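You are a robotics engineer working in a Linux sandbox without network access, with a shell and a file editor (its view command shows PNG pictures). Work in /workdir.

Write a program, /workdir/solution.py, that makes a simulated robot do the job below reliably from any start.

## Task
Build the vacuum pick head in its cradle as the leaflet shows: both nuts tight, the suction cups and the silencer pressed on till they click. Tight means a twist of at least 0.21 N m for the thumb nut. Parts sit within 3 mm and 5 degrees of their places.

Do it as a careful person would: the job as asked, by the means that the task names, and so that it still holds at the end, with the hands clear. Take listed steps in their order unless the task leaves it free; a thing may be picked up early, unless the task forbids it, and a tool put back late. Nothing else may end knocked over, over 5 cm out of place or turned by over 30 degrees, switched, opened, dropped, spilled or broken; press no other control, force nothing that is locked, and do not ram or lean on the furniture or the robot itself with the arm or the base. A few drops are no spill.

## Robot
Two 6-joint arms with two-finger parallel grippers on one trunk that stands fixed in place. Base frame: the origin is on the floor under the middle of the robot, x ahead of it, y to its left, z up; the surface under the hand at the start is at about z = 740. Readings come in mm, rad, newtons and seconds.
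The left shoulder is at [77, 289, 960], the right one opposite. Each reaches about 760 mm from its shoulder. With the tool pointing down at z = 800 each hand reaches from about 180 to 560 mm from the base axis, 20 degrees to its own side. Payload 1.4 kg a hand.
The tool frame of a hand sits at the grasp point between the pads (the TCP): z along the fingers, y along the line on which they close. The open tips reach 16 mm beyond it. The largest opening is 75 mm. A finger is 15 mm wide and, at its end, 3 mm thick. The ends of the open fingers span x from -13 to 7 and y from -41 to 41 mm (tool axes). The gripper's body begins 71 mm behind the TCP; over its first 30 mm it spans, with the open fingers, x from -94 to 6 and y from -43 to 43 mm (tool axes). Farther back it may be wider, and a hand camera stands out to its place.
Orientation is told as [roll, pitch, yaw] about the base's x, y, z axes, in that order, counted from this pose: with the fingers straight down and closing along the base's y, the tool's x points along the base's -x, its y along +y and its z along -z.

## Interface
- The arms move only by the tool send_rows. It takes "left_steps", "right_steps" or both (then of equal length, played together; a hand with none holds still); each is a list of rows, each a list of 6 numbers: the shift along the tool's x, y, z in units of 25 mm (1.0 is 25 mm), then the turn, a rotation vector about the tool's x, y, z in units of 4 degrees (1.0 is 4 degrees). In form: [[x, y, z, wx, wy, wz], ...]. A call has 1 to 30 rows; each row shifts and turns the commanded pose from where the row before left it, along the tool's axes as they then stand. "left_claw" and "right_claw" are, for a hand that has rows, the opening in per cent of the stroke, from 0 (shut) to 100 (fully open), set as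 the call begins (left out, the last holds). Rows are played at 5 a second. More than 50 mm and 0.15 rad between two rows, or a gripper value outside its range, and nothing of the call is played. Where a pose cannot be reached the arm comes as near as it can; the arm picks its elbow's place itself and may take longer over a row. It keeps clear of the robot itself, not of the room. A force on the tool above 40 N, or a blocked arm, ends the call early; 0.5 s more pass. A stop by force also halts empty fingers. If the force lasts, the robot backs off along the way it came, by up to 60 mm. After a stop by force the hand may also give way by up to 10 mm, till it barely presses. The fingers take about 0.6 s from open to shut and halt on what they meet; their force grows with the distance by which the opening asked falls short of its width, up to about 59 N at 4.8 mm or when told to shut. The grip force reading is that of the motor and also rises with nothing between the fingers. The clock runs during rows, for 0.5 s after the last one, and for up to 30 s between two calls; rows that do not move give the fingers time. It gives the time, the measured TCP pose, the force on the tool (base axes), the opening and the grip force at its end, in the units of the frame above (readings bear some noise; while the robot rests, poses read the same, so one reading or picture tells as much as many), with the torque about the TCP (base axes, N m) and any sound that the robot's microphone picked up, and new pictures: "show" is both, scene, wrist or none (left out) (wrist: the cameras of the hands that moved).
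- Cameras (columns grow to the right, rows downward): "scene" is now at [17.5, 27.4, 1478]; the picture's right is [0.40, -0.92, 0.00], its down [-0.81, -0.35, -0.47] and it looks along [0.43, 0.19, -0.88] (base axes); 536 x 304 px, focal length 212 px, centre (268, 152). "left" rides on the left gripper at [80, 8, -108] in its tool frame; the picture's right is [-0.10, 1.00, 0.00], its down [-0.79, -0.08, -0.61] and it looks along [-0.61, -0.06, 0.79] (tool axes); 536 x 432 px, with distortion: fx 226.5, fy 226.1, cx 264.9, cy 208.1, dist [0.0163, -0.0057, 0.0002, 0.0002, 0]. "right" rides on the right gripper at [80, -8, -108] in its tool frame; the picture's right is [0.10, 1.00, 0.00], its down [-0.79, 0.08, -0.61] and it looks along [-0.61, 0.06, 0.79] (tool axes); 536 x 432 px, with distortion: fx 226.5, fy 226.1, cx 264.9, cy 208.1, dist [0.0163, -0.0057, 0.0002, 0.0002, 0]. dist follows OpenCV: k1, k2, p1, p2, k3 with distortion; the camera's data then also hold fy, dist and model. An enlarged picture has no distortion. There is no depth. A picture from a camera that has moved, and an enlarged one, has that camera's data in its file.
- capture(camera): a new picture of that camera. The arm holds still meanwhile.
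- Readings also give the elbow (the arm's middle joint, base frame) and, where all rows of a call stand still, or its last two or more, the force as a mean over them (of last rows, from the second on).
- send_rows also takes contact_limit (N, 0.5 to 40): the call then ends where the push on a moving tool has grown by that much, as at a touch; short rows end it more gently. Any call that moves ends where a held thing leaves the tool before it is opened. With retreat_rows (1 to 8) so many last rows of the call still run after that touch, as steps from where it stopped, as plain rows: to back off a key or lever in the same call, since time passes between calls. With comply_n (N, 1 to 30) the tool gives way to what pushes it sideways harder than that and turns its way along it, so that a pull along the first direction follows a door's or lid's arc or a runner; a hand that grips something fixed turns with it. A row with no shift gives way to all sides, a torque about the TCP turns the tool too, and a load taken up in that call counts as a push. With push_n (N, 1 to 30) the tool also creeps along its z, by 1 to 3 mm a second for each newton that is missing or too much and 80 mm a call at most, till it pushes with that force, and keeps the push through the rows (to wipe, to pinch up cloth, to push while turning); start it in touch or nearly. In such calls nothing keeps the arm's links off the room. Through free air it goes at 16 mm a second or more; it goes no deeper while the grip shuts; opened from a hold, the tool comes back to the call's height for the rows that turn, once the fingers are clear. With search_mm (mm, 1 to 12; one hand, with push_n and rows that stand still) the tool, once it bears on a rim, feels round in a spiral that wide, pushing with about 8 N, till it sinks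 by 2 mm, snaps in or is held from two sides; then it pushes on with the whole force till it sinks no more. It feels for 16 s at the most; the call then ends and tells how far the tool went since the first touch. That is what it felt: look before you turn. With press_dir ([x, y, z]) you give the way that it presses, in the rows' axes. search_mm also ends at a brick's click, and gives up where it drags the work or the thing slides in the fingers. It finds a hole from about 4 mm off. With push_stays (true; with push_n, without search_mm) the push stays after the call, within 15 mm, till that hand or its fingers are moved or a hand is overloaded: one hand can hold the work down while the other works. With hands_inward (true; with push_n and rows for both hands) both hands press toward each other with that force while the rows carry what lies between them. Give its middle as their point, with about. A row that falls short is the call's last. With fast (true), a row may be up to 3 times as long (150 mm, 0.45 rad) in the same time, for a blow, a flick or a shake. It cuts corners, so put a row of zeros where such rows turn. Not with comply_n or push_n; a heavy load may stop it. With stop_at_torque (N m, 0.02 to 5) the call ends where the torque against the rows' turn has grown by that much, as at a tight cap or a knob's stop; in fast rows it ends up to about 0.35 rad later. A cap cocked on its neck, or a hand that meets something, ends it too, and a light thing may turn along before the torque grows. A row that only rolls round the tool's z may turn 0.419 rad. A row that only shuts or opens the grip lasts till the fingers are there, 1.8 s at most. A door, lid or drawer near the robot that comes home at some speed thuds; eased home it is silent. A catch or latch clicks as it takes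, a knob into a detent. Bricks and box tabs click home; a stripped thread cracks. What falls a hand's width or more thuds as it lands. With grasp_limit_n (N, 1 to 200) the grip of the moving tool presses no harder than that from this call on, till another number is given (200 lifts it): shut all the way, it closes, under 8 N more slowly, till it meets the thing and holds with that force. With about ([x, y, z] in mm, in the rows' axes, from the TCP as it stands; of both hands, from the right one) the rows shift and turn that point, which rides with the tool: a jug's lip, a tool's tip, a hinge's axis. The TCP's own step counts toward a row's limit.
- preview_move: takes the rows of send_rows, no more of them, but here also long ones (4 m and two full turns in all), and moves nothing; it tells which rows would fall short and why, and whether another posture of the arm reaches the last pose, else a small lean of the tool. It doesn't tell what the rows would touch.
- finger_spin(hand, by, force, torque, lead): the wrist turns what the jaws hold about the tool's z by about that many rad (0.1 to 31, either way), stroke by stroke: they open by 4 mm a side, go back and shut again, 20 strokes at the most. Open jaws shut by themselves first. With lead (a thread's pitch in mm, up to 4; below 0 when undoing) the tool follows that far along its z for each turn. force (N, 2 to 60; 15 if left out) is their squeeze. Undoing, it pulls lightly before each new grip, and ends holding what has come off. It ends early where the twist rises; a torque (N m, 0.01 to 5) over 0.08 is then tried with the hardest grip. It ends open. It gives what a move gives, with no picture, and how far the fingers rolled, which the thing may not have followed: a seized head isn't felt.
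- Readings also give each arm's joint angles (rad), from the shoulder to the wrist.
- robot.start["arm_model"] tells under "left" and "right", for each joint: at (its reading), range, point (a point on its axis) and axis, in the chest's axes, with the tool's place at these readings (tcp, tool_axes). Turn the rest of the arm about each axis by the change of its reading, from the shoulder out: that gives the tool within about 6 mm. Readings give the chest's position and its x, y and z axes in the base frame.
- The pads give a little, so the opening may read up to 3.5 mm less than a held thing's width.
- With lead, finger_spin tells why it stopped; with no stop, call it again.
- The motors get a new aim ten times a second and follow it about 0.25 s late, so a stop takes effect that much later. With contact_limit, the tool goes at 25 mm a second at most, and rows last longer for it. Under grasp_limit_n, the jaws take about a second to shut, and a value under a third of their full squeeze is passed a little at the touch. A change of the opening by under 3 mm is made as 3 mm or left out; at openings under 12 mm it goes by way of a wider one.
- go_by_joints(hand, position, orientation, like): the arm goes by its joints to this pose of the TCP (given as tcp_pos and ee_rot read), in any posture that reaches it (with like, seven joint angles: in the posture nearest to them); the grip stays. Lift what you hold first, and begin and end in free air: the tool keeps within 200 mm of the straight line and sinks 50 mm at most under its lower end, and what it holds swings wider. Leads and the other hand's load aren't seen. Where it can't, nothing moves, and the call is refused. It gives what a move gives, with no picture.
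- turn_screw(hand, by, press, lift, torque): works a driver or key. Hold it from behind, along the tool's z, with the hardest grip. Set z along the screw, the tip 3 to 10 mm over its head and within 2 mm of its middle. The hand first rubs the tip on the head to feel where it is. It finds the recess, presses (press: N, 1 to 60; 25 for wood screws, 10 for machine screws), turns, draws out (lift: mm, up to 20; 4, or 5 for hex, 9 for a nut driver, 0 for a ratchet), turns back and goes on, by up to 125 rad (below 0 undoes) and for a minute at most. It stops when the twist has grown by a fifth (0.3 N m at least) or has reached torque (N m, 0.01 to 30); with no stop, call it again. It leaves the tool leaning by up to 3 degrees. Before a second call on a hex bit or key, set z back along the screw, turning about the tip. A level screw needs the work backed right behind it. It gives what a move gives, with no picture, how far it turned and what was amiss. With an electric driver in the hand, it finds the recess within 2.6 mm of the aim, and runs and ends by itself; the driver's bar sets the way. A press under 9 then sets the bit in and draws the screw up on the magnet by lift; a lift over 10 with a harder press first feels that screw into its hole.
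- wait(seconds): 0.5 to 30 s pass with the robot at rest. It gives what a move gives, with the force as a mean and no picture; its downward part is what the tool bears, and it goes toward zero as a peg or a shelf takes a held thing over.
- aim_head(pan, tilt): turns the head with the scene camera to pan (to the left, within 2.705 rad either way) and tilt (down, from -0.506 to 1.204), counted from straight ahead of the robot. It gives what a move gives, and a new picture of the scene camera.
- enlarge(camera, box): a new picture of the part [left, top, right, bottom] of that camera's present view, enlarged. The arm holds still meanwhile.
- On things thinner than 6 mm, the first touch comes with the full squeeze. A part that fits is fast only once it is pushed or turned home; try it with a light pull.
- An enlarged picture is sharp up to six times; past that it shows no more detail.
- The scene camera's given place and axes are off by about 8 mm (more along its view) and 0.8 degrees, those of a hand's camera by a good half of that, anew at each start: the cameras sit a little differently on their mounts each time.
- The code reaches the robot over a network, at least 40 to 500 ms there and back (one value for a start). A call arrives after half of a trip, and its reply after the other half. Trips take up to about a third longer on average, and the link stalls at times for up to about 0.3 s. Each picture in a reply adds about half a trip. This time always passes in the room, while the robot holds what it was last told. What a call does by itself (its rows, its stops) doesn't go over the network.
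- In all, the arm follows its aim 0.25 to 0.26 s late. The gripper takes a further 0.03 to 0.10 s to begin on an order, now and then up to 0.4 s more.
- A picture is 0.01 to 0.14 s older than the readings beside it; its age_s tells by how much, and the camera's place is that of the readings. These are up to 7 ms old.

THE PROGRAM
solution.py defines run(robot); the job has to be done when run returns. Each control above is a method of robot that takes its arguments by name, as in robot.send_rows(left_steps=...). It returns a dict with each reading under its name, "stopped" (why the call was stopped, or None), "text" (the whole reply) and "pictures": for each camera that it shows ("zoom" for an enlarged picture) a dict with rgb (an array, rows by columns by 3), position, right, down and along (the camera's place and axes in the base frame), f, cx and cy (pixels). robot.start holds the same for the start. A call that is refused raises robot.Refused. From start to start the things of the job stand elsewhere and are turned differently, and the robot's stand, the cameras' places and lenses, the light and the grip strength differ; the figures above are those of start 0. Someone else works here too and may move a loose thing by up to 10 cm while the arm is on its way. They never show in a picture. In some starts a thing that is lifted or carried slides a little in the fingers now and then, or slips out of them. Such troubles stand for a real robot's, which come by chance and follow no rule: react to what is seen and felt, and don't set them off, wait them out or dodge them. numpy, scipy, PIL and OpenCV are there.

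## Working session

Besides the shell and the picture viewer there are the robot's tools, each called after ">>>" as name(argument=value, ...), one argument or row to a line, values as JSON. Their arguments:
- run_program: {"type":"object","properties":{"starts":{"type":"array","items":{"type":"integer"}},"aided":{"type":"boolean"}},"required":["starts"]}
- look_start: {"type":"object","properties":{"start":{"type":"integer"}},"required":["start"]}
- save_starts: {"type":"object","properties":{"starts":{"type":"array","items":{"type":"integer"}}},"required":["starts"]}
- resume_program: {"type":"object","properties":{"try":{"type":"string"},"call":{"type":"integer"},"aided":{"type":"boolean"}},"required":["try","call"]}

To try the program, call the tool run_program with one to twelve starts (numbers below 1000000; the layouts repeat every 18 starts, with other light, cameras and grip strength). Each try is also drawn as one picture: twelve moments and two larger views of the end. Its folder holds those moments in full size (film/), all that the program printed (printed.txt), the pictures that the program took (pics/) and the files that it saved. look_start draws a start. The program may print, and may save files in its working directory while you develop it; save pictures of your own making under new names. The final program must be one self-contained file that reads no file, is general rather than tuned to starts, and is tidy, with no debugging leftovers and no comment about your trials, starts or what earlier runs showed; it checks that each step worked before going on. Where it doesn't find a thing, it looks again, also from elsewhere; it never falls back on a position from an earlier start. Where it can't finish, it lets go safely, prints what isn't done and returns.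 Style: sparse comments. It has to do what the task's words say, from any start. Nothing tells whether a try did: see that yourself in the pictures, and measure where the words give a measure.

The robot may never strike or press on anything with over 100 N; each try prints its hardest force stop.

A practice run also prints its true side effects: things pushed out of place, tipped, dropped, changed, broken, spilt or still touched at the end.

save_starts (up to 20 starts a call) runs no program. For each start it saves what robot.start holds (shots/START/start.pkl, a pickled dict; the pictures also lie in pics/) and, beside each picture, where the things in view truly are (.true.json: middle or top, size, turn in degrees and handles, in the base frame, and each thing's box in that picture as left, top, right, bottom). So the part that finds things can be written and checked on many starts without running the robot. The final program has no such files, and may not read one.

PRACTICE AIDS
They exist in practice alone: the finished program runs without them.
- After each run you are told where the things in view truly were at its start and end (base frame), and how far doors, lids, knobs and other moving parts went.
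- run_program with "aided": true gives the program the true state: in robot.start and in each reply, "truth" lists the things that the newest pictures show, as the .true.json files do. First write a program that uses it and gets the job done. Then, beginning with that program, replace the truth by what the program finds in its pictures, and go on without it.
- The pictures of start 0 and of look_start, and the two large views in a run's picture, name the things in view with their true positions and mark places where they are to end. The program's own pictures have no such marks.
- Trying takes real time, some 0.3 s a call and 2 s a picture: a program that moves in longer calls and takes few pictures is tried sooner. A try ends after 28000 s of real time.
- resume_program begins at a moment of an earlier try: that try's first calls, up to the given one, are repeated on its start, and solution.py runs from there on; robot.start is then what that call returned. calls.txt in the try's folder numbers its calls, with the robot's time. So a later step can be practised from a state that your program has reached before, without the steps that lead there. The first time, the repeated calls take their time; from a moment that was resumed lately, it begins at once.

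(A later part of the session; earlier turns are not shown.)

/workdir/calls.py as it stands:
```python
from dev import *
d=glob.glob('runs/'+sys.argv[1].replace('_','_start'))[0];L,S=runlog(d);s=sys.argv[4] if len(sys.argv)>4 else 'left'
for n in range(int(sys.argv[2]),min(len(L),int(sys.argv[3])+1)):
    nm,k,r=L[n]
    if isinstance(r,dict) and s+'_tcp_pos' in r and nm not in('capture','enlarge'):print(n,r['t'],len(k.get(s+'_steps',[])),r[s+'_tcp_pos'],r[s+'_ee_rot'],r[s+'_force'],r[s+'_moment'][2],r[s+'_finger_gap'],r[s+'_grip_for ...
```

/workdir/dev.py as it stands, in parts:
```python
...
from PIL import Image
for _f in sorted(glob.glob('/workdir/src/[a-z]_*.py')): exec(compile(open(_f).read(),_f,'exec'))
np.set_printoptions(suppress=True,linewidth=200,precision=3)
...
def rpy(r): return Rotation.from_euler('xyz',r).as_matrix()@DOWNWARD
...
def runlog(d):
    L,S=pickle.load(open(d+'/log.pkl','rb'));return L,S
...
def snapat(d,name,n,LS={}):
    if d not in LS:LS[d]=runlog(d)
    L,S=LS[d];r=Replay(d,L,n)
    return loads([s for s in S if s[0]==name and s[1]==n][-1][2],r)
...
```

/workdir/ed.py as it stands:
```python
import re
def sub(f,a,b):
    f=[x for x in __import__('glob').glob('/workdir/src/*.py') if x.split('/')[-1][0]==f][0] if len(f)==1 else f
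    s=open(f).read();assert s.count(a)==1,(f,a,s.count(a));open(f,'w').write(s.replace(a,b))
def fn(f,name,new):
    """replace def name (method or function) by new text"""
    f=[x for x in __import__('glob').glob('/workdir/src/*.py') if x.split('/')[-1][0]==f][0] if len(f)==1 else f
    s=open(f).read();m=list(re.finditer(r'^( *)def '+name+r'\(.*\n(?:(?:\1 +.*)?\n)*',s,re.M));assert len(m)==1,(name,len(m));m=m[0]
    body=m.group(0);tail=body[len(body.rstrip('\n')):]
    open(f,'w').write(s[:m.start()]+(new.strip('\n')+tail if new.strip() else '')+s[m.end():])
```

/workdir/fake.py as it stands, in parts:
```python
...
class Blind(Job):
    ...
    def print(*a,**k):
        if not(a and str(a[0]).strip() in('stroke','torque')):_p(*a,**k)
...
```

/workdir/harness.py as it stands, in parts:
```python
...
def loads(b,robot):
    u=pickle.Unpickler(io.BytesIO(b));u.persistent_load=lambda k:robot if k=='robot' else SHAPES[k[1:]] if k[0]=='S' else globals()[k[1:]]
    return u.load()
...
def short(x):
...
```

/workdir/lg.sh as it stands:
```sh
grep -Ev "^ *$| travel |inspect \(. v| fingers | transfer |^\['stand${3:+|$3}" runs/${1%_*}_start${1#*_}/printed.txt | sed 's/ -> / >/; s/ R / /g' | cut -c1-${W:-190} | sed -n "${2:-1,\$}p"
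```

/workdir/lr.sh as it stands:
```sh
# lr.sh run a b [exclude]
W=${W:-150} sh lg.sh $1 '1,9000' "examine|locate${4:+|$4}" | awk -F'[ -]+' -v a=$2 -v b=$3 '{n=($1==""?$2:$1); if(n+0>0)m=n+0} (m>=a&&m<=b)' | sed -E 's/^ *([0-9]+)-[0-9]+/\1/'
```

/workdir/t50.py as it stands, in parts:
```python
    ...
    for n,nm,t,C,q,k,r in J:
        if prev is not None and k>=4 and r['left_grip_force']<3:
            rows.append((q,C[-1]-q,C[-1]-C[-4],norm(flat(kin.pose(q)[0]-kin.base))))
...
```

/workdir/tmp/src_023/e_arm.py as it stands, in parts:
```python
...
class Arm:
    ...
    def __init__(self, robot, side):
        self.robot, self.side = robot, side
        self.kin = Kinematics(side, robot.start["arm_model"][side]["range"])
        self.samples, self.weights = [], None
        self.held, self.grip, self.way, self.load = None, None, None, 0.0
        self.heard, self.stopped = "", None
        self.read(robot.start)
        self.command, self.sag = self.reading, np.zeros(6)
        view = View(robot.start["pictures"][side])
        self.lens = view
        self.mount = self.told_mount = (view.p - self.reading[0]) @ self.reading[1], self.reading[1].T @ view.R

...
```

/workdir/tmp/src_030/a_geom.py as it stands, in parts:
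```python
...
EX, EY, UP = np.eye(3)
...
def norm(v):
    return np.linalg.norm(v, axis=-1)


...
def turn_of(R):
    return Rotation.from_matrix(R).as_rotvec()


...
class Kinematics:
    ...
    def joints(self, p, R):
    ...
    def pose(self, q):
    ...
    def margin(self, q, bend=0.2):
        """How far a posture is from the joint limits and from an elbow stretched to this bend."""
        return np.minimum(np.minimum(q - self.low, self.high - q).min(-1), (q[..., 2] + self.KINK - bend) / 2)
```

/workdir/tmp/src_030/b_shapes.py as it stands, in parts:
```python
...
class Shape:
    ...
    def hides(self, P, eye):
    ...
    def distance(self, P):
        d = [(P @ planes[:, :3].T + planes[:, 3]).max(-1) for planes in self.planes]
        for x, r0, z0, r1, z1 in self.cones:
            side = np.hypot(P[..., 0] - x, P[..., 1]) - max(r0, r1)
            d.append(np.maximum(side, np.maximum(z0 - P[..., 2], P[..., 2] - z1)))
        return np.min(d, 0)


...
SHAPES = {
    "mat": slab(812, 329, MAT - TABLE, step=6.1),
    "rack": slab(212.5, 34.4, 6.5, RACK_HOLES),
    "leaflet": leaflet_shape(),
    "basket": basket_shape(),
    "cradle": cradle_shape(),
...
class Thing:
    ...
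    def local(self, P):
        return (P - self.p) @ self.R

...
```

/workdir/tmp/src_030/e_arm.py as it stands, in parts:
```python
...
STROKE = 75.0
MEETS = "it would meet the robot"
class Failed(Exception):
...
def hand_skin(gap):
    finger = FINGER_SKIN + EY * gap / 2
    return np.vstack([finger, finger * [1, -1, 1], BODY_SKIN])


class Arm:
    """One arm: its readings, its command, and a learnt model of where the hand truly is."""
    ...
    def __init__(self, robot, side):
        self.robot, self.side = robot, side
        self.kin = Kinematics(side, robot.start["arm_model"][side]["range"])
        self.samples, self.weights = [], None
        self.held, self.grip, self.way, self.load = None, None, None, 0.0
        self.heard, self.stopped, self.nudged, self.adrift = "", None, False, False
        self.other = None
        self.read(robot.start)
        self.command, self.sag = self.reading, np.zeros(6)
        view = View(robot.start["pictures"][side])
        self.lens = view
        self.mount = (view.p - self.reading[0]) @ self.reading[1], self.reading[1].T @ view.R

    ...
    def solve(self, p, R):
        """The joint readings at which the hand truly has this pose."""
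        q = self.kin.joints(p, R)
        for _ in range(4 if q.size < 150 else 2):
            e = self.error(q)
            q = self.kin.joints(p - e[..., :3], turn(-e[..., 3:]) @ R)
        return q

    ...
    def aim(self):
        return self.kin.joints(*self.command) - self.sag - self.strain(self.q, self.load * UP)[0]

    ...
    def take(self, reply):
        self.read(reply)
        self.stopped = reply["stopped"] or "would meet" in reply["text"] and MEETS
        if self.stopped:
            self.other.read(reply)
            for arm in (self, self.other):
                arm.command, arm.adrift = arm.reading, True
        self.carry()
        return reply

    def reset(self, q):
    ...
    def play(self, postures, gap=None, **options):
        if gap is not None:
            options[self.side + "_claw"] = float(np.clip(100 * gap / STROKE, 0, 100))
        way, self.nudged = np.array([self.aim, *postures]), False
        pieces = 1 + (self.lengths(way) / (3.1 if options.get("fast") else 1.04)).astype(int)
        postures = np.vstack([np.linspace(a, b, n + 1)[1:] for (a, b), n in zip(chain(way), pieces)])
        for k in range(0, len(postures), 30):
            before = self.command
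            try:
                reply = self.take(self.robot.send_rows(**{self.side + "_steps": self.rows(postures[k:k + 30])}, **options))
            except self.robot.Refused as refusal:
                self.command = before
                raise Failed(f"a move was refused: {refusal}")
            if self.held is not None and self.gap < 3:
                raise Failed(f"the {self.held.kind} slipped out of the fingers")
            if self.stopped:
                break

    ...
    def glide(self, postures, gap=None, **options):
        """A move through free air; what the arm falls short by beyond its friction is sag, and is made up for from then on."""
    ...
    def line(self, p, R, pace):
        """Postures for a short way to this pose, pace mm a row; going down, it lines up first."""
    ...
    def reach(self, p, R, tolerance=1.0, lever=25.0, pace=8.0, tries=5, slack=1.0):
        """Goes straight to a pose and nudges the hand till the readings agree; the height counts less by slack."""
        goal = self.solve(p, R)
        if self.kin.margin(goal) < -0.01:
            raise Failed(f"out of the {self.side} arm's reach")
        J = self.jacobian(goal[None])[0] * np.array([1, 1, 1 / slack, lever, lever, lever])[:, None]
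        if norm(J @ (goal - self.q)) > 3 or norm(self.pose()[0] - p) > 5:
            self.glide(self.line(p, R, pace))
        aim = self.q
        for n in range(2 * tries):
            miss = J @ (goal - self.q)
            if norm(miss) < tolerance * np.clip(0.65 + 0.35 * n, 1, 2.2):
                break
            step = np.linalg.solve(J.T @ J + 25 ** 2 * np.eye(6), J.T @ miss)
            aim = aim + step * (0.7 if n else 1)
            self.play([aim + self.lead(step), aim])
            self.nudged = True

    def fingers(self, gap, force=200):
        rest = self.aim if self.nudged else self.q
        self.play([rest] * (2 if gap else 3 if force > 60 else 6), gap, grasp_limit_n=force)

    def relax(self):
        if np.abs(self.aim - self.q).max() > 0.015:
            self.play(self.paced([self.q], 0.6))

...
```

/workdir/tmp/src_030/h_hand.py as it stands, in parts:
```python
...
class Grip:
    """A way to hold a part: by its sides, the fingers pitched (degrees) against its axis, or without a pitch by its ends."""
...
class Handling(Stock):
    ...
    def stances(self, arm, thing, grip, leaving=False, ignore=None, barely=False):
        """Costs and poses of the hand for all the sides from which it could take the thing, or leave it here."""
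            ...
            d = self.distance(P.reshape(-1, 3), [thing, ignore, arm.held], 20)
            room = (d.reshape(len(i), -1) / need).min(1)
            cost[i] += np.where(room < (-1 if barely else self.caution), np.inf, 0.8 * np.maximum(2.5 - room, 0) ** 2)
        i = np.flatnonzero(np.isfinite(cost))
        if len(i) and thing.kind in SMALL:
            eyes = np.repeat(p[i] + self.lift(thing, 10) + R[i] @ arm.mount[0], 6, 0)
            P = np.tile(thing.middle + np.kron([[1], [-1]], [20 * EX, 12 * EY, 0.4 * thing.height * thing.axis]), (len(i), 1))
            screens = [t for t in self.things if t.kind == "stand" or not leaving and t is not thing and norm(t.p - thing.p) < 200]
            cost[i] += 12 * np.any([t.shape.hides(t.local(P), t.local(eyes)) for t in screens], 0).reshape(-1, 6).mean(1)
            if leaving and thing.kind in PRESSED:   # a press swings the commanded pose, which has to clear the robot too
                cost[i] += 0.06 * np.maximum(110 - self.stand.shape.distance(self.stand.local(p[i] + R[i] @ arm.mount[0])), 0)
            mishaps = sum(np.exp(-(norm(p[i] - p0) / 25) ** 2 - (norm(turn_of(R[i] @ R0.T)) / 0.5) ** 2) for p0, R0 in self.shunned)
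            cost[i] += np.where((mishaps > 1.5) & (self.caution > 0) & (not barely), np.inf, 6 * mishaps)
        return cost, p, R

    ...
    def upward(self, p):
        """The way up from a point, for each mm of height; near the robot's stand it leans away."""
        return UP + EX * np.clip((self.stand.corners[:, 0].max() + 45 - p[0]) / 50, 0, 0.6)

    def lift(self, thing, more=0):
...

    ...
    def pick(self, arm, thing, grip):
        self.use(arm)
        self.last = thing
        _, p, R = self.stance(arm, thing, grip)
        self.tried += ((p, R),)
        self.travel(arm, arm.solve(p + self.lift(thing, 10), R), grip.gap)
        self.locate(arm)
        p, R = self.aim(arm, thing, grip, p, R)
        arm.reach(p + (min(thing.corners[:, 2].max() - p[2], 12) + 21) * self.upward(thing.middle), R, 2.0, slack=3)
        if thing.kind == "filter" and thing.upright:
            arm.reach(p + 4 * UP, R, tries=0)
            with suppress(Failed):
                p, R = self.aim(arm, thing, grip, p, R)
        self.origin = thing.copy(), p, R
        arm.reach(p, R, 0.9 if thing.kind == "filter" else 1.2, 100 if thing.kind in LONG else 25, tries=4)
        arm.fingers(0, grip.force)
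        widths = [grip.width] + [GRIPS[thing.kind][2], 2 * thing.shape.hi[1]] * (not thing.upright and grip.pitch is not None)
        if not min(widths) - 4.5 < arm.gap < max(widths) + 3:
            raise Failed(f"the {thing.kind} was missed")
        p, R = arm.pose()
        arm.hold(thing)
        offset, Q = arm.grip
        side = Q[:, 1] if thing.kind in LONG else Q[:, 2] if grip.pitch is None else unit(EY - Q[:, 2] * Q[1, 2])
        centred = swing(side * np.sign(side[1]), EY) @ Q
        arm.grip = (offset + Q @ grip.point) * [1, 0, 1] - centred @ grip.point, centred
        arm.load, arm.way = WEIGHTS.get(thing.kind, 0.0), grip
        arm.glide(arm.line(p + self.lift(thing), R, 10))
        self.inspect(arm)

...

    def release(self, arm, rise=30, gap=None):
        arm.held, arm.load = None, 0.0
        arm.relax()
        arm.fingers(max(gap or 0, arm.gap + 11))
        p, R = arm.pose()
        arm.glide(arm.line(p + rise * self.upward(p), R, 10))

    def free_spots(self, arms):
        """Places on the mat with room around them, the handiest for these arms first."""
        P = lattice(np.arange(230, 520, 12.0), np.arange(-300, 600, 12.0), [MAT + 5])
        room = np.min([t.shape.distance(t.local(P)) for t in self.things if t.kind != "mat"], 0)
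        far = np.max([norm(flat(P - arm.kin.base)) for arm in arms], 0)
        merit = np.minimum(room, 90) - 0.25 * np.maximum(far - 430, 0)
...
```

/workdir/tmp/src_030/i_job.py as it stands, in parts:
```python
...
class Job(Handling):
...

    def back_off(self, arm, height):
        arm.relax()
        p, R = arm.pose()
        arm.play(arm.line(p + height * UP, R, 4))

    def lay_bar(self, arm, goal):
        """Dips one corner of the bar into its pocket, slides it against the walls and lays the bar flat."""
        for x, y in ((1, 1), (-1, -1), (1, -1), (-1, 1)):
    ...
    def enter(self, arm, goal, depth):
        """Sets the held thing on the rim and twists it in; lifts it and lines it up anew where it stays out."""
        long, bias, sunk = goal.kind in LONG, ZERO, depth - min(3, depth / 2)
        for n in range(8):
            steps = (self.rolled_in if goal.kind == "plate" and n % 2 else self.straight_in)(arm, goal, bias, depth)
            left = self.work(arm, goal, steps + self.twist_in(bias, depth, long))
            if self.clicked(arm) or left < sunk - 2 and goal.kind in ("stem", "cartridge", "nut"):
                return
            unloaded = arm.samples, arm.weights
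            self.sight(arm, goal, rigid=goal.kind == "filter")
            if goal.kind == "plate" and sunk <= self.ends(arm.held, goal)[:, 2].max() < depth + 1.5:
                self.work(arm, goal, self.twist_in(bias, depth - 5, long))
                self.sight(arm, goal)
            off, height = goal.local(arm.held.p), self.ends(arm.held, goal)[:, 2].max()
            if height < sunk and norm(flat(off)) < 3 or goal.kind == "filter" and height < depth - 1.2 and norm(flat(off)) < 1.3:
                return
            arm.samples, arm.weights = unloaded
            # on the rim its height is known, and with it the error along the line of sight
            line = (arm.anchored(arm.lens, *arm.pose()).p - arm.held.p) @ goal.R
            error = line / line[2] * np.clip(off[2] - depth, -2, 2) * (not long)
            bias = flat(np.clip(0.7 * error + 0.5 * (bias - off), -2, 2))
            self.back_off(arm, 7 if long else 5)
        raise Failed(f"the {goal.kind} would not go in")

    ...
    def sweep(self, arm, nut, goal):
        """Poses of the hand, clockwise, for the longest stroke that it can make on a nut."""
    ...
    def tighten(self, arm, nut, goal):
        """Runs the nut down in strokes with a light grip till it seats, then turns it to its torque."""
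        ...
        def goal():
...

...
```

```bash
cd /workdir && export OMP_NUM_THREADS=1 && cat > t86.py <<'EOF'
from dev import *
for d in sorted(glob.glob('runs/030_start*')+glob.glob('runs/027_start*')):
    L,S=runlog(d)
    for nm,n,b in S:
        if nm!='tighten':continue
        j,(arm,nut,goal),k=loads(b,None)
        if goal.p[0]>262:continue
        print(d[-3:],n,short(arm),short(goal),len(j.sweep(arm,nut,goal)[0]),j.caution)
        for pitch in (0,10,20,-10,-20):
            cost, p, R = j.stances(arm, goal, Grip("nut", pitch), False, nut)
            p = p + 1.5 * R[:, :, 0] - UP;q=arm.solve(p,R)
            good = np.isfinite(cost) & (arm.kin.margin(q) > 0.11)
            at,T=arm.kin.pose(q);gap=SHAPES['stand'].distance(hand_skin(46)@T.transpose(0,2,1)+at[:,None]).min(1)
            print('  ',pitch,' '.join(f'{g:.0f}' if o else '.' for g,o in zip(gap,good)))
            if good.sum()>16:break
EOF
python t86.py; sh lr.sh 030_117 50 64 | cut -c1-150; python calls.py 030_117 53 62 left | cut -c1-150
```

```text
106 585 L nut[245.5,334.7,816.0] 13 0.5
   0 23 18 17 16 . . . . . . . . . . . . 24 29 33 33 34 37 41 47 53 44 37 35 36 33 37 36 31 31 29 29
t97 463 L nut[208.2,249.2,816.0] 6 0.5
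   0 5 5 5 5 . . . . . . . . . . . . . . . . . 1 1 2 3 6 . . . . . 17 16 12 8 7
   10 3 3 3 3 . . . . . . . . . . . . . 0 1 1 3 2 1 1 1 3 . . . . . 15 12 7 5 4
t97 468 L nut[208.2,249.2,816.0] 6 0.5
   0 5 5 5 5 . . . . . . . . . . . . . . . . . 1 1 2 3 6 . . . . . 16 16 12 8 8
   10 4 3 4 4 . . . . . . . . . . . . . 1 1 1 3 2 1 1 1 3 . . . . . 15 12 7 6 4
t97 473 L nut[208.2,249.2,816.0] 6 0.5
   0 5 5 5 5 . . . . . . . . . . . . . . . . . 1 1 2 3 6 . . . . . 16 16 12 8 8
   10 4 3 4 4 . . . . . . . . . . . . . 1 1 1 3 2 1 1 1 3 . . . . . 15 12 7 6 4
115 565 L nut[200.4,257.6,816.0] 7 0.5
   0 5 4 4 4 2 . . . . . . . . . . . . . . . . 1 1 1 2 4 . . . . . 10 18 14 9 8
   10 3 2 2 3 . . . . . . . . . . . . . 1 1 1 1 2 1 0 0 2 . . . . . . 13 8 6 4
115 637 L nut[200.4,257.6,816.0] 7 0.5
   0 7 5 5 5 3 . . . . . . . . . . . . . . . . 1 1 1 2 4 . . . . . 11 19 14 10 7
   10 3 3 3 3 . . . . . . . . . . . . . 0 1 1 1 2 1 -0 0 2 . . . . . . 12 10 5 5
115 697 L nut[200.4,257.6,816.0] 7 0.5
   0 8 5 5 5 3 . . . . . . . . . . . . . . . . 1 1 1 2 4 . . . . . 9 19 15 11 8
   10 4 3 3 3 . . . . . . . . . . . . . 1 1 1 1 2 1 0 0 2 . . . . . . 13 10 6 6
122 385 L nut[218.1,193.5,816.0] 13 0.5
   0 20 15 14 13 12 12 . . . . . . . . . . . 6 3 2 2 4 7 9 10 10 11 13 14 17 22 29 36 40 32 26
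124 405 L nut[237.2,348.5,816.0] 13 0.5
   0 24 19 17 15 . . . . . . . . . . . . 24 29 35 35 36 39 43 48 55 45 38 36 37 34 38 37 31 31 31 29
124 505 R nut[259.7,113.5,816.0] 13 0.5
   0 36 26 26 22 23 23 24 25 . . . . . . . . . . . . . 59 65 72 73 74 75 76 77 71 64 59 . 53 52 50
140 453 L nut[225.8,177.3,816.0] 13 0.5
   0 22 17 15 13 11 11 . . . . . . . . . . . . 5 3 3 4 6 7 11 11 12 12 14 16 20 26 32 41 36 27
52 look (L manifold[354.9,527.5,748.2]) >True 0.93 
53 reach  > [1.0,-0.6,1.2] 
54 reach  > [0.8,2.2,0.2] 
50 pick (L manifold[354.9,527.5,748.2] g0) >!the manifold was missed  
50 fetch  >!the manifold was missed  
the manifold was missed
64 stayed (L manifold[354.9,527.5,748.2] manifold[371.4,247.7,784.0]) >False  
64 search (manifold [354.9,527.5,748.2]) >  6s
61 recover (manifold[371.4,247.7,784.0]) >  6s
50 attempt (manifold (0 0 38) 50) > t=145.4 9s
53 88.5 7 [349.0, 535.3, 794.2] [0.019, -0.002, -0.042] [-0.4, 0.8, 1.5] -0.08 57.6 0.1  
54 90.1 5 [350.3, 538.5, 771.7] [0.03, -0.007, -0.04] [0.1, 0.3, 2.6] 0.02 57.6 0.1  
55 91.1 2 [350.6, 538.4, 770.3] [0.035, -0.01, -0.045] [4.0, 3.6, 0.2] 0.0 57.4 0.0  
56 92.1 2 [350.0, 538.0, 770.5] [0.032, -0.007, -0.044] [1.2, 0.1, 0.0] 0.02 57.6 0.1  
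57 93.0 2 [349.9, 538.3, 770.2] [0.031, -0.007, -0.042] [2.2, 3.2, 1.0] 0.01 57.6 0.1  
58 94.0 2 [348.7, 538.5, 769.7] [0.028, -0.007, -0.04] [-1.5, -1.0, 1.3] 0.09 57.6 0.0  
59 95.0 2 [348.8, 538.1, 769.7] [0.028, -0.006, -0.043] [-1.1, -0.9, 1.0] 0.09 57.4 0.0  
60 96.5 3 [344.8, 532.9, 768.7] [0.007, 0.005, -0.044] [0.5, 0.2, 0.3] 0.02 0.0 43.1  
61 97.5 2 [343.7, 532.5, 767.6] [0.009, 0.007, -0.044] [0.1, 0.6, 0.6] -0.07 0.0 43.5  
62 98.5 2 [344.0, 537.4, 768.5] [0.03, 0.005, -0.042] [1.3, 1.2, 0.9] -0.03 57.6 0.0  
```

```bash
cd /workdir && export OMP_NUM_THREADS=1 && python - <<'EOF'
from ed import *
sub('h','''            cost[i] += 12 * np.any([t.shape.hides(t.local(P), t.local(eyes)) for t in screens], 0).reshape(-1, 6).mean(1)
''','''            risk = 2 * np.any([t.shape.hides(t.local(P), t.local(eyes)) for t in screens], 0).reshape(-1, 6).mean(1)
            for p0, R0 in self.shunned:
                risk += np.exp(-(norm(p[i] - p0) / 25) ** 2 - (norm(turn_of(R[i] @ R0.T)) / 0.5) ** 2)
            cost[i] += np.where((risk > 1.7) & (self.caution > 0) & (not barely), np.inf, 6 * risk)
''')
sub('h','''            mishaps = sum(np.exp(-(norm(p[i] - p0) / 25) ** 2 - (norm(turn_of(R[i] @ R0.T)) / 0.5) ** 2) for p0, R0 in self.shunned)
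            cost[i] += np.where((mishaps > 1.5) & (self.caution > 0) & (not barely), np.inf, 6 * mishaps)
''','')
sub('h','''        p, R = self.aim(arm, thing, grip, p, R)
        arm.reach(p + (min(''','''        p, R = self.aim(arm, thing, grip, p, R)
        if self.caution > 0.1 and arm.kin.margin(arm.solve(p + self.lift(thing), R), 0.36) < -0.01:
            raise Failed(f"the {thing.kind} is at the very end of the {arm.side} arm's reach")
        arm.reach(p + (min(''')
sub('e','''            self.nudged = True
''','''            self.nudged = True
            if self.stopped:
                break
''')
sub('e','''            options[self.side + "_claw"] = float(np.clip(100 * gap / STROKE, 0, 100))
''','''            options[self.side + "_claw"], self.shut = float(np.clip(100 * gap / STROKE, 0, 100)), gap == 0
''')
sub('e','''        self.heard, self.stopped, self.nudged, self.adrift = "", None, False, False
''','''        self.heard, self.stopped = "", None
        self.shut = self.nudged = self.adrift = False
''')
sub('h','''        arm.fingers(max(gap or 0, arm.gap + 11))
''','''        if arm.shut:
            arm.fingers(max(gap or 0, arm.gap + 11))
''')
sub('i','''        for n in range(8):
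            self.shunned''','''        for n in range(12):
            self.shunned''')
EOF
cat > t87.py <<'EOF'
from dev import *
for d in sorted(glob.glob('runs/030_start*')+glob.glob('runs/027_start*')):
    L,S=runlog(d);out=[]
    for n,l in list(enumerate(L))[1:]:
        nm,k,r=l
        if nm!='send_rows' or not isinstance(r,dict):continue
        for s in('left','right'):
            if s+'_steps' in k and r[s+'_joint angles'][3]-.24<.4:out.append(f"{n}{s[0]}:{r[s+'_joint angles'][3]-.24:.2f}")
        if 'would meet' in r['text'] and any('claw' in x for x in k):out.append(f"MEET{n} {[k[x] for x in k if 'claw' in x]} {L[n-1][2].get('left_finger_gap')} {r['left_finger_gap']}")
    if out:print(d[-3:],' '.join(out))
EOF
python t87.py;  python calls.py 030_115 872 883 left | cut -c1-150
```

```text
102 255r:0.34 258r:0.37
104 MEET487 [58.666666666666664] None 43.7 MEET511 [58.666666666666664] 54.6 43.7 MEET540 [58.666666666666664] 54.6 43.7 MEET569 [58.666666666666664] 54.6 43.7 MEET598 [58.666666666666664] 54.6 43.7 MEET627 [58.666666666666664] 54.6 43.7 MEET656 [58.666666666666664] 54.6 43.7
t94 765l:0.20
t95 338l:0.39 340l:0.38 341l:0.39 348l:0.39
t97 MEET463 [61.333333333333336] 40.0 45.9 MEET468 [61.333333333333336] None 45.9
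110 323l:0.26 324l:0.25 325l:0.20 326l:0.25 327l:0.23 328l:0.22 329l:0.34 330l:0.32 331l:0.37 332l:0.37 333l:0.37 334l:0.37 335l:0.39 336l:0.23
115 MEET630 [75.46666666666667] 45.6 56.4 MEET633 [89.86666666666667] 56.4 67.2 MEET690 [75.46666666666667] 45.6 56.4 MEET693 [89.86666666666667] 56.4 67.5
116 211r:0.36
141 202r:0.36
872 1626.0 19 [414.6, -144.3, 828.2] [-0.03, 0.359, 1.241] [-9.2, 8.4, 0.5] -0.01 29.7 0.1  
875 1629.7 5 [409.7, -149.2, 801.8] [-0.007, 0.375, 1.244] [-0.2, -0.3, 1.6] -0.02 29.7 0.0  
876 1631.6 5 [407.8, -148.0, 775.2] [-0.001, 0.374, 1.246] [2.2, -1.2, 0.6] -0.03 29.7 0.0  
877 1632.9 2 [408.8, -148.4, 777.3] [-0.003, 0.374, 1.246] [2.8, -2.3, 0.1] -0.01 29.7 0.2  
878 1634.0 2 [410.1, -148.5, 778.1] [-0.005, 0.375, 1.246] [2.1, -2.5, 0.2] -0.05 29.7 0.0  
879 1635.4 2 [408.2, -147.0, 773.6] [0.004, 0.37, 1.25] [-8.7, 6.6, 1.3] 0.01 29.7 0.2  
880 1636.6 2 [409.0, -148.6, 774.7] [-0.003, 0.373, 1.246] [4.5, -2.4, 1.2] -0.03 29.7 0.0  
881 1638.8 6 [408.3, -148.0, 771.9] [-0.003, 0.373, 1.246] [2.4, -2.4, -0.5] -0.03 14.6 50.0  
882 1640.6 5 [406.9, -146.8, 798.5] [0.012, 0.366, 1.251] [6.1, -4.4, -2.5] -0.03 14.6 50.2  
```

```bash
cd /workdir && export OMP_NUM_THREADS=1 && cat > t88.py <<'EOF'
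from dev import *
L,S=runlog('runs/030_start115')
for n in list(range(627,635))+list(range(686,695)):
    nm,k,r=L[n];st=np.array(k['left_steps']);R=rpy(r['left_ee_rot'])
    print(n,r['left_tcp_pos'],r['left_ee_rot'],r['left_finger_gap'],len(st),(np.cumsum(st[:2,:3],0)@R.T*25).round(1).tolist(),(st[0,3:]@R.T*4).round(1),[l[:230] for l in r['text'].split('\n') if 'meet' in l or 'short' in l])
EOF
python t88.py
```

```text
627 [209.0, 243.1, 833.9] [0.023, 0.01, 1.696] 45.6 7 [[1.1, -1.4, 4.0], [0.5, -1.8, 6.2]] [ 1.7  0.6 -1. ] []
628 [208.8, 243.4, 833.7] [0.019, 0.011, 1.696] 45.6 1 [[-4.7, 1.1, -3.7]] [ 0.8  0.6 -1. ] ["left hand out of reach, approached as far as the arm can: row 1 (row 1: the arm would meet the robot's body; short by 5.0 mm and 0.017 rad)"]
629 [208.7, 244.2, 834.0] [0.016, 0.004, 1.693] 45.6 3 [[-3.2, 0.6, -0.1], [-10.9, 2.2, -0.4]] [ 0.3  0.2 -0.6] ["left hand out of reach, approached as far as the arm can: row 2 (row 2: the arm would meet the robot's body; short by 8.0 mm and 0.035 rad)"]
630 [208.7, 244.3, 833.9] [0.018, 0.004, 1.697] 56.4 2 [[-14.1, 2.9, -0.4], [-14.1, 2.9, -0.4]] [ 1.5  1.  -2.8] ["left hand out of reach, approached as far as the arm can: row 1 (row 1: the arm would meet the robot's body; short by 14.0 mm and 0.052 rad)"]
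631 [207.6, 244.5, 833.6] [0.021, 0.004, 1.695] 56.4 6 [[-11.1, 2.1, 11.2], [-10.7, 1.7, 20.1]] [ 1.3  0.4 -2.5] ["left hand out of reach, approached as far as the arm can: row 1 (row 1: the arm would meet the robot's body; short by 14.0 mm and 0.052 rad)"]
632 [207.6, 244.5, 833.6] [0.021, 0.003, 1.697] 56.4 3 [[-3.2, 0.6, -0.1], [-10.9, 2.1, -0.4]] [ 0.3  0.2 -0.6] ["left hand out of reach, approached as far as the arm can: row 1 (row 1: the arm would meet the robot's body; short by 4.0 mm and 0.017 rad)"]
633 [207.4, 244.8, 834.5] [0.016, 0.0, 1.697] 67.2 2 [[-14.0, 3.0, -0.5], [-14.0, 3.0, -0.5]] [ 1.5  1.1 -2.8] ["left hand out of reach, approached as far as the arm can: row 1 (row 1: the arm would meet the robot's body; short by 14.0 mm and 0.052 rad)"]
634 [193.1, 246.3, 876.8] [0.046, -0.028, 1.653] 67.5 6 [[-10.5, 2.2, 11.5], [-9.5, 1.6, 20.4]] [ 1.2  0.4 -2.6] []
686 [203.7, 242.0, 834.7] [-0.016, -0.003, 0.134] 27.5 6 [[-0.1, -1.8, 0.7], [-1.3, -1.3, 0.6]] [ -0.2   0.3 -10.5] []
687 [203.3, 242.2, 834.4] [-0.016, 0.002, 0.136] 45.6 2 [[-2.0, 1.5, -2.3], [-2.0, 1.5, -2.3]] [-0.1  0.7  1.2] []
688 [203.2, 242.5, 834.5] [-0.016, 0.004, 0.133] 45.6 7 [[-0.7, 0.4, 4.2], [-1.4, 1.3, 5.7]] [ 0.5 -0.9 -1.2] ["left hand out of reach, approached as far as the arm can: row 1 (row 1: the arm would meet the robot's body; short by 3.0 mm and 0.017 rad)"]
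689 [203.2, 242.5, 834.5] [-0.016, 0.004, 0.135] 45.6 2 [[0.8, 0.0, 3.3], [1.7, 0.0, 6.5]] [-0.1 -0.7 -0.6] ["left hand out of reach, approached as far as the arm can: row 1 (row 1: the arm would meet the robot's body; short by 3.0 mm and 0.017 rad)"]
690 [203.1, 242.5, 834.6] [-0.016, 0.004, 0.135] 56.4 2 [[1.6, 0.0, 6.6], [1.6, 0.0, 6.6]] [-0.1 -1.5 -1.2] ["left hand out of reach, approached as far as the arm can: row 1 (row 1: the arm would meet the robot's body; short by 7.0 mm and 0.035 rad)"]
691 [203.1, 242.5, 834.6] [-0.016, 0.004, 0.135] 56.4 6 [[4.5, -0.4, 18.6], [5.8, -0.3, 27.8]] [-0.5 -2.1 -1.3] ["left hand out of reach, approached as far as the arm can: row 1 (row 1: the arm would meet the robot's body; short by 19.0 mm and 0.035 rad)"]
692 [203.1, 242.5, 834.6] [-0.016, 0.004, 0.135] 56.4 2 [[0.8, 0.0, 3.3], [1.7, 0.0, 6.5]] [-0.1 -0.7 -0.6] ["left hand out of reach, approached as far as the arm can: row 1 (row 1: the arm would meet the robot's body; short by 4.0 mm and 0.017 rad)"]
693 [203.1, 242.5, 834.6] [-0.016, 0.004, 0.135] 67.5 2 [[1.6, 0.0, 6.5], [1.6, 0.0, 6.5]] [-0.1 -1.5 -1.2] ["left hand out of reach, approached as far as the arm can: row 1 (row 1: the arm would meet the robot's body; short by 7.0 mm and 0.035 rad)"]
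694 [209.4, 242.2, 886.4] [-0.026, -0.022, 0.113] 67.5 6 [[4.0, -0.4, 18.7], [5.0, -0.2, 27.9]] [-0.5 -2.1 -1.3] []
```

```bash
cd /workdir && export OMP_NUM_THREADS=1 && cat > t83.py <<'EOF'
import glob
_g=glob.glob
glob.glob=lambda p:_g(p.replace('/workdir/src/','/workdir/tmp/src_030/'))
from dev import *
d='runs/030_start115';L,S=runlog(d)
j,a,k=snapat(d,'tighten',565);arm=a[0]
f=Arm.take
def take(s,r):
    c=s.kin.joints(*s.command);cp=s.command[0];x=f(s,r)
    if s.robot.n>600 or s.robot.n<585:print(s.robot.n-1,len(L[s.robot.n-1][1]['left_steps']),'cmd-q',((c-s.q)*1000).round(),(cp-s.reading[0]).round(),'sag',(s.sag*1000).round(),s.reading[0],s.force,s.gap,r['left_grip_force'])
    return x
Arm.take=take
import dev;dev.now=lambda:0;dev.extra_text=lambda:''
try:j.tighten(*a)
except Failed as e:print(e,arm.q)
EOF
python t83.py | grep -v stroke
```

```text
565 16 cmd-q [  2. -18.  13.  -1.   5.   6.] [-2.  1. -0.] sag [-2. -9.  3.  3. -2. -4.] [204.2 240.6 868.1] [3.2 0.4 0.6] 45.9 0.1
568 8 cmd-q [-11. -15.  10.   7.   2.   1.] [-3.  2.  0.] sag [-1. -7.  6.  4.  4.  0.] [206.1 239.9 867.1] [ 0.4 -0.2 -0.1] 45.9 0.0
571 12 cmd-q [ -7. -11.  10.  -2.  -1.  -4.] [-2.  1. -1.] sag [-7. -6.  5.  4.  1. -2.] [207.4 243.3 868.7] [2.9 2.3 2.1] 45.9 0.2
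574 5 cmd-q [ -5.  -3.  13.  -7.  -2. -10.] [-3.  1. -2.] sag [-9. -2.  5.  4.  1. -6.] [206.4 243.5 836.5] [ 0.2 -0.4  2.1] 45.9 0.1
575 2 cmd-q [ -9.  -6.   4.   3.  -0. -11.] [-2.  1. -0.] sag [-7. -5.  5.  1.  1. -8.] [208.1 242.8 837.3] [0.5 0.7 0.6] 45.9 0.1
577 6 cmd-q [-7. -8.  5.  4. -0. -8.] [-2.  1. -0.] sag [-7. -5.  5.  1.  1. -8.] [208.3 243.  837.2] [-0.1 -0.2  0.5] 27.8 12.9
578 6 cmd-q [  1.  -3.  -0.   0.   1. -18.] [0. 1. 0.] sag [-7. -5.  5.  1.  1. -8.] [203.9 241.  835.6] [-5.   1.1  0.6] 27.5 12.5
579 2 cmd-q [-0. -6.  5.  2.  3.  1.] [-2.  1. -0.] sag [-7. -5.  5.  1.  1. -8.] [204.4 242.  835.5] [-0.7 -0.8 -0.1] 45.6 0.1
580 7 cmd-q [ -2. -26.  10.  21.   3.  -5.] [-5.  1.  1.] sag [-7. -5.  5.  1.  1. -8.] [210.  242.5 836.6] [2.9 0.7 0.2] 45.6 0.0
582 6 cmd-q [ -2. -23.   5.  10.   4. -10.] [-2.  1.  2.] sag [ -3. -11.   4.  12.   4.  -8.] [208.3 242.8 835.1] [1.6 1.  1.2] 27.5 15.1
583 6 cmd-q [ 13. -21.  -0.  15.  10. -11.] [-1.  1.  3.] sag [ -3. -11.   4.  12.   4.  -8.] [203.8 241.6 834. ] [-2.5  0.2  0.2] 27.5 14.5
600 6 cmd-q [ 19. -36.   1.  37.  14. -17.] [-5.  2.  6.] sag [  8. -40.   9.  31.  19.  -4.] [205.2 241.9 835. ] [-2.1  1.  -1.1] 27.5 13.4
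601 2 cmd-q [ 11. -41.  10.  30.  14.  -6.] [-6.  3.  4.] sag [  8. -40.   9.  31.  19.  -4.] [205.9 242.9 835.1] [ 0.8 -0.2 -1.5] 45.6 0.1
602 7 cmd-q [  1. -63.  12.  45.  12. -11.] [-8.  2.  4.] sag [  8. -40.   9.  31.  19.  -4.] [208.3 245.8 835.6] [2.9 0.1 1.6] 45.6 0.1
603 2 cmd-q [  7. -51.   4.  39.   9. -16.] [-6.  1.  5.] sag [  5. -40.   7.  36.  13. -11.] [207.2 246.  835.2] [ 1.1 -0.5  0.5] 45.6 0.2
604 2 cmd-q [  4. -52.   3.  39.   6. -21.] [-5.  1.  5.] sag [  5. -40.   7.  36.  13. -11.] [207.5 245.2 836.1] [-0.4 -0.1  0.6] 45.6 0.0
606 6 cmd-q [  3. -54.   4.  39.   6. -27.] [-6.  1.  5.] sag [  5. -40.   7.  36.  13. -11.] [208.  245.1 836.1] [0.4 0.3 0.2] 27.5 13.3
607 6 cmd-q [ 18. -39.  -0.  42.   9. -24.] [-6.  1.  7.] sag [  5. -40.   7.  36.  13. -11.] [204.9 242.1 834.7] [-2.9  0.7 -0.2] 27.5 13.5
608 2 cmd-q [ 11. -40.   8.  33.  12. -13.] [-6.  3.  5.] sag [  5. -40.   7.  36.  13. -11.] [204.7 243.2 834.9] [-1.3 -0.3 -0.6] 45.6 0.0
609 7 cmd-q [  9. -54.   9.  43.  13.  -4.] [-7.  1.  4.] sag [  5. -40.   7.  36.  13. -11.] [206.6 245.3 836.6] [ 3.8 -2.8 -0.1] 45.6 0.0
610 2 cmd-q [  5. -46.   2.  39.   9. -21.] [-5.  1.  5.] sag [  9. -40.   5.  37.  13.  -9.] [207.5 244.4 835.9] [ 1.7  1.  -1.3] 45.6 0.2
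612 6 cmd-q [  7. -48.   3.  39.   9. -22.] [-6.  1.  5.] sag [  9. -40.   5.  37.  13.  -9.] [207.9 244.6 835.9] [-1.1 -0.1 -0.9] 27.5 13.7
613 6 cmd-q [ 22. -44.   1.  36.  10. -23.] [-5.  1.  7.] sag [  9. -40.   5.  37.  13.  -9.] [204.4 242.1 834.9] [-1.7  0.1 -1.1] 27.5 13.4
614 2 cmd-q [ 14. -41.   6.  34.  12. -11.] [-5.  2.  6.] sag [  9. -40.   5.  37.  13.  -9.] [204.4 243.  835. ] [-1.9 -1.6 -0.2] 45.6 0.1
615 7 cmd-q [ 10. -71.  15.  51.  13. -18.] [-10.   1.   5.] sag [  9. -40.   5.  37.  13.  -9.] [210.  244.3 836.3] [ 1.7 -1.4 -1.6] 45.6 0.1
616 2 cmd-q [ 12. -53.   5.  47.  11. -26.] [-9.  1.  5.] sag [ 11. -40.   7.  40.  13. -17.] [208.3 244.4 835.2] [-0.3  0.7  0.2] 45.6 0.1
617 2 cmd-q [  9. -59.   5.  46.  11. -30.] [-7.  1.  6.] sag [ 11. -40.   7.  40.  13. -17.] [206.9 243.9 835.6] [0.4 0.1 0.1] 45.6 0.1
619 6 cmd-q [ 10. -59.   6.  49.  10. -26.] [-8.  1.  5.] sag [ 11. -40.   7.  40.  13. -17.] [208.  244.1 835.9] [-0.8  0.6  0. ] 27.8 13.8
620 6 cmd-q [ 26. -50.   5.  38.  13. -28.] [-6.  1.  7.] sag [ 11. -40.   7.  40.  13. -17.] [203.8 242.2 834.5] [-2.8  3.   0.1] 27.5 12.8
621 2 cmd-q [ 15. -45.   8.  37.  12. -14.] [-7.  2.  6.] sag [ 11. -40.   7.  40.  13. -17.] [203.4 243.2 834.2] [-2.1  0.1  0.5] 45.6 0.0
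622 7 cmd-q [  5. -74.  17.  48.  13. -38.] [-10.   2.   5.] sag [ 11. -40.   7.  40.  13. -17.] [207.8 243.4 835.8] [3.6 1.2 0.9] 45.6 0.2
624 6 cmd-q [  6. -66.  13.  49.  12. -38.] [-10.   2.   5.] sag [  8. -40.   9.  40.  13. -33.] [208.2 243.2 833.2] [-0.5  1.4  3.7] 27.5 13.5
625 6 cmd-q [ 34. -65.   9.  41.  23. -31.] [-6.  2.  8.] sag [  8. -40.   9.  40.  13. -33.] [203.4 242.9 832.8] [-1.6 -0.9 -1. ] 27.5 13.5
626 2 cmd-q [ 22. -53.  14.  34.  17. -24.] [-7.  3.  6.] sag [  8. -40.   9.  40.  13. -33.] [202.9 244.8 832.2] [-4.8 -0.1  0.9] 45.6 0.1
627 7 cmd-q [  17. -113.   29.   60.   30.  -30.] [-13.   3.   6.] sag [  8. -40.   9.  40.  13. -33.] [209.  243.1 833.9] [ 3.1 -0.7  1. ] 45.6 0.1
628 1 cmd-q [  29. -105.   37.   59.   44.  -35.] [-17.   5.   3.] sag [ 15. -40.  20.  40.  26. -33.] [208.8 243.4 833.7] [ 2.4 -1.2  2.4] 45.6 0.3
the left arm was stopped: it would meet the robot [ 0.073 -0.324  2.708  0.774  1.556  1.769]
```

```bash
cd /workdir && export OMP_NUM_THREADS=1 && python - <<'EOF'
from ed import *
sub('i','''            good = np.isfinite(cost) & (arm''','''            good = np.isfinite(cost + np.roll(cost, 1) + np.roll(cost, -1)) & (arm''')
sub('e','''                arm.command, arm.adrift = arm.reading, True
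''','''                arm.command, arm.adrift = arm.reading, True
        if self.stopped == MEETS:   # steps that were cut short have passed for sag
            self.sag = np.zeros(6)
''')
fn('h','release','''
    def release(self, arm, rise=30, gap=None):
        arm.held, arm.load, wedged = None, 0.0, arm.stopped == MEETS
        arm.relax()
        if arm.shut:
            arm.fingers(max(gap or 0, arm.gap + 11))
        p, R = arm.pose()
        if wedged:
            p = p + 6 * EX
            arm.play(arm.line(p, R, 6))
        arm.glide(arm.line(p + rise * self.upward(p), R, 10))
''')
fn('i','back_off','''
    def back_off(self, arm, height):
        way = UP + 0.3 * EX * (arm.stopped == MEETS)
        arm.relax()
        p, R = arm.pose()
        arm.play(arm.line(p + height * way, R, 4))
''')
EOF
sed -i 's/^        for pitch in (0,10,20,-10,-20):/        for pitch in ():/; s/if goal.p\[0\]>262:continue/if len(j.sweep(arm,nut,goal)[0])>10:continue/' t86.py; python t86.py; cat src/c_vision.py | head -5 >/dev/null; ls runs/030_start122/ runs/030_start122/film | head -30
```

```text
101 704 L nut[582.2,93.4,816.0] 5 0.5
t95 934 L nut[601.1,225.6,816.0] 6 0.5
t97 463 L nut[208.2,249.2,816.0] 5 0.5
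t97 468 L nut[208.2,249.2,816.0] 5 0.5
t97 473 L nut[208.2,249.2,816.0] 5 0.5
109 637 L nut[539.8,103.4,816.0] 6 0.5
111 587 R nut[469.4,-21.5,816.0] 10 0.5
115 565 L nut[200.4,257.6,816.0] 6 0.5
115 637 L nut[200.4,257.6,816.0] 6 0.5
115 697 L nut[200.4,257.6,816.0] 6 0.5
122 520 R nut[416.3,65.5,816.0] 9 0.5
runs/030_start122/:
calls.txt
film
film.png
log.pkl
pics
printed.txt
solution.py

runs/030_start122/film:
00_0s.png
01_66s.png
02_103s.png
03_147s.png
04_209s.png
05_292s.png
06_406s.png
07_563s.png
08_773s.png
09_909s.png
10_1063s.png
11_1234s.png
```

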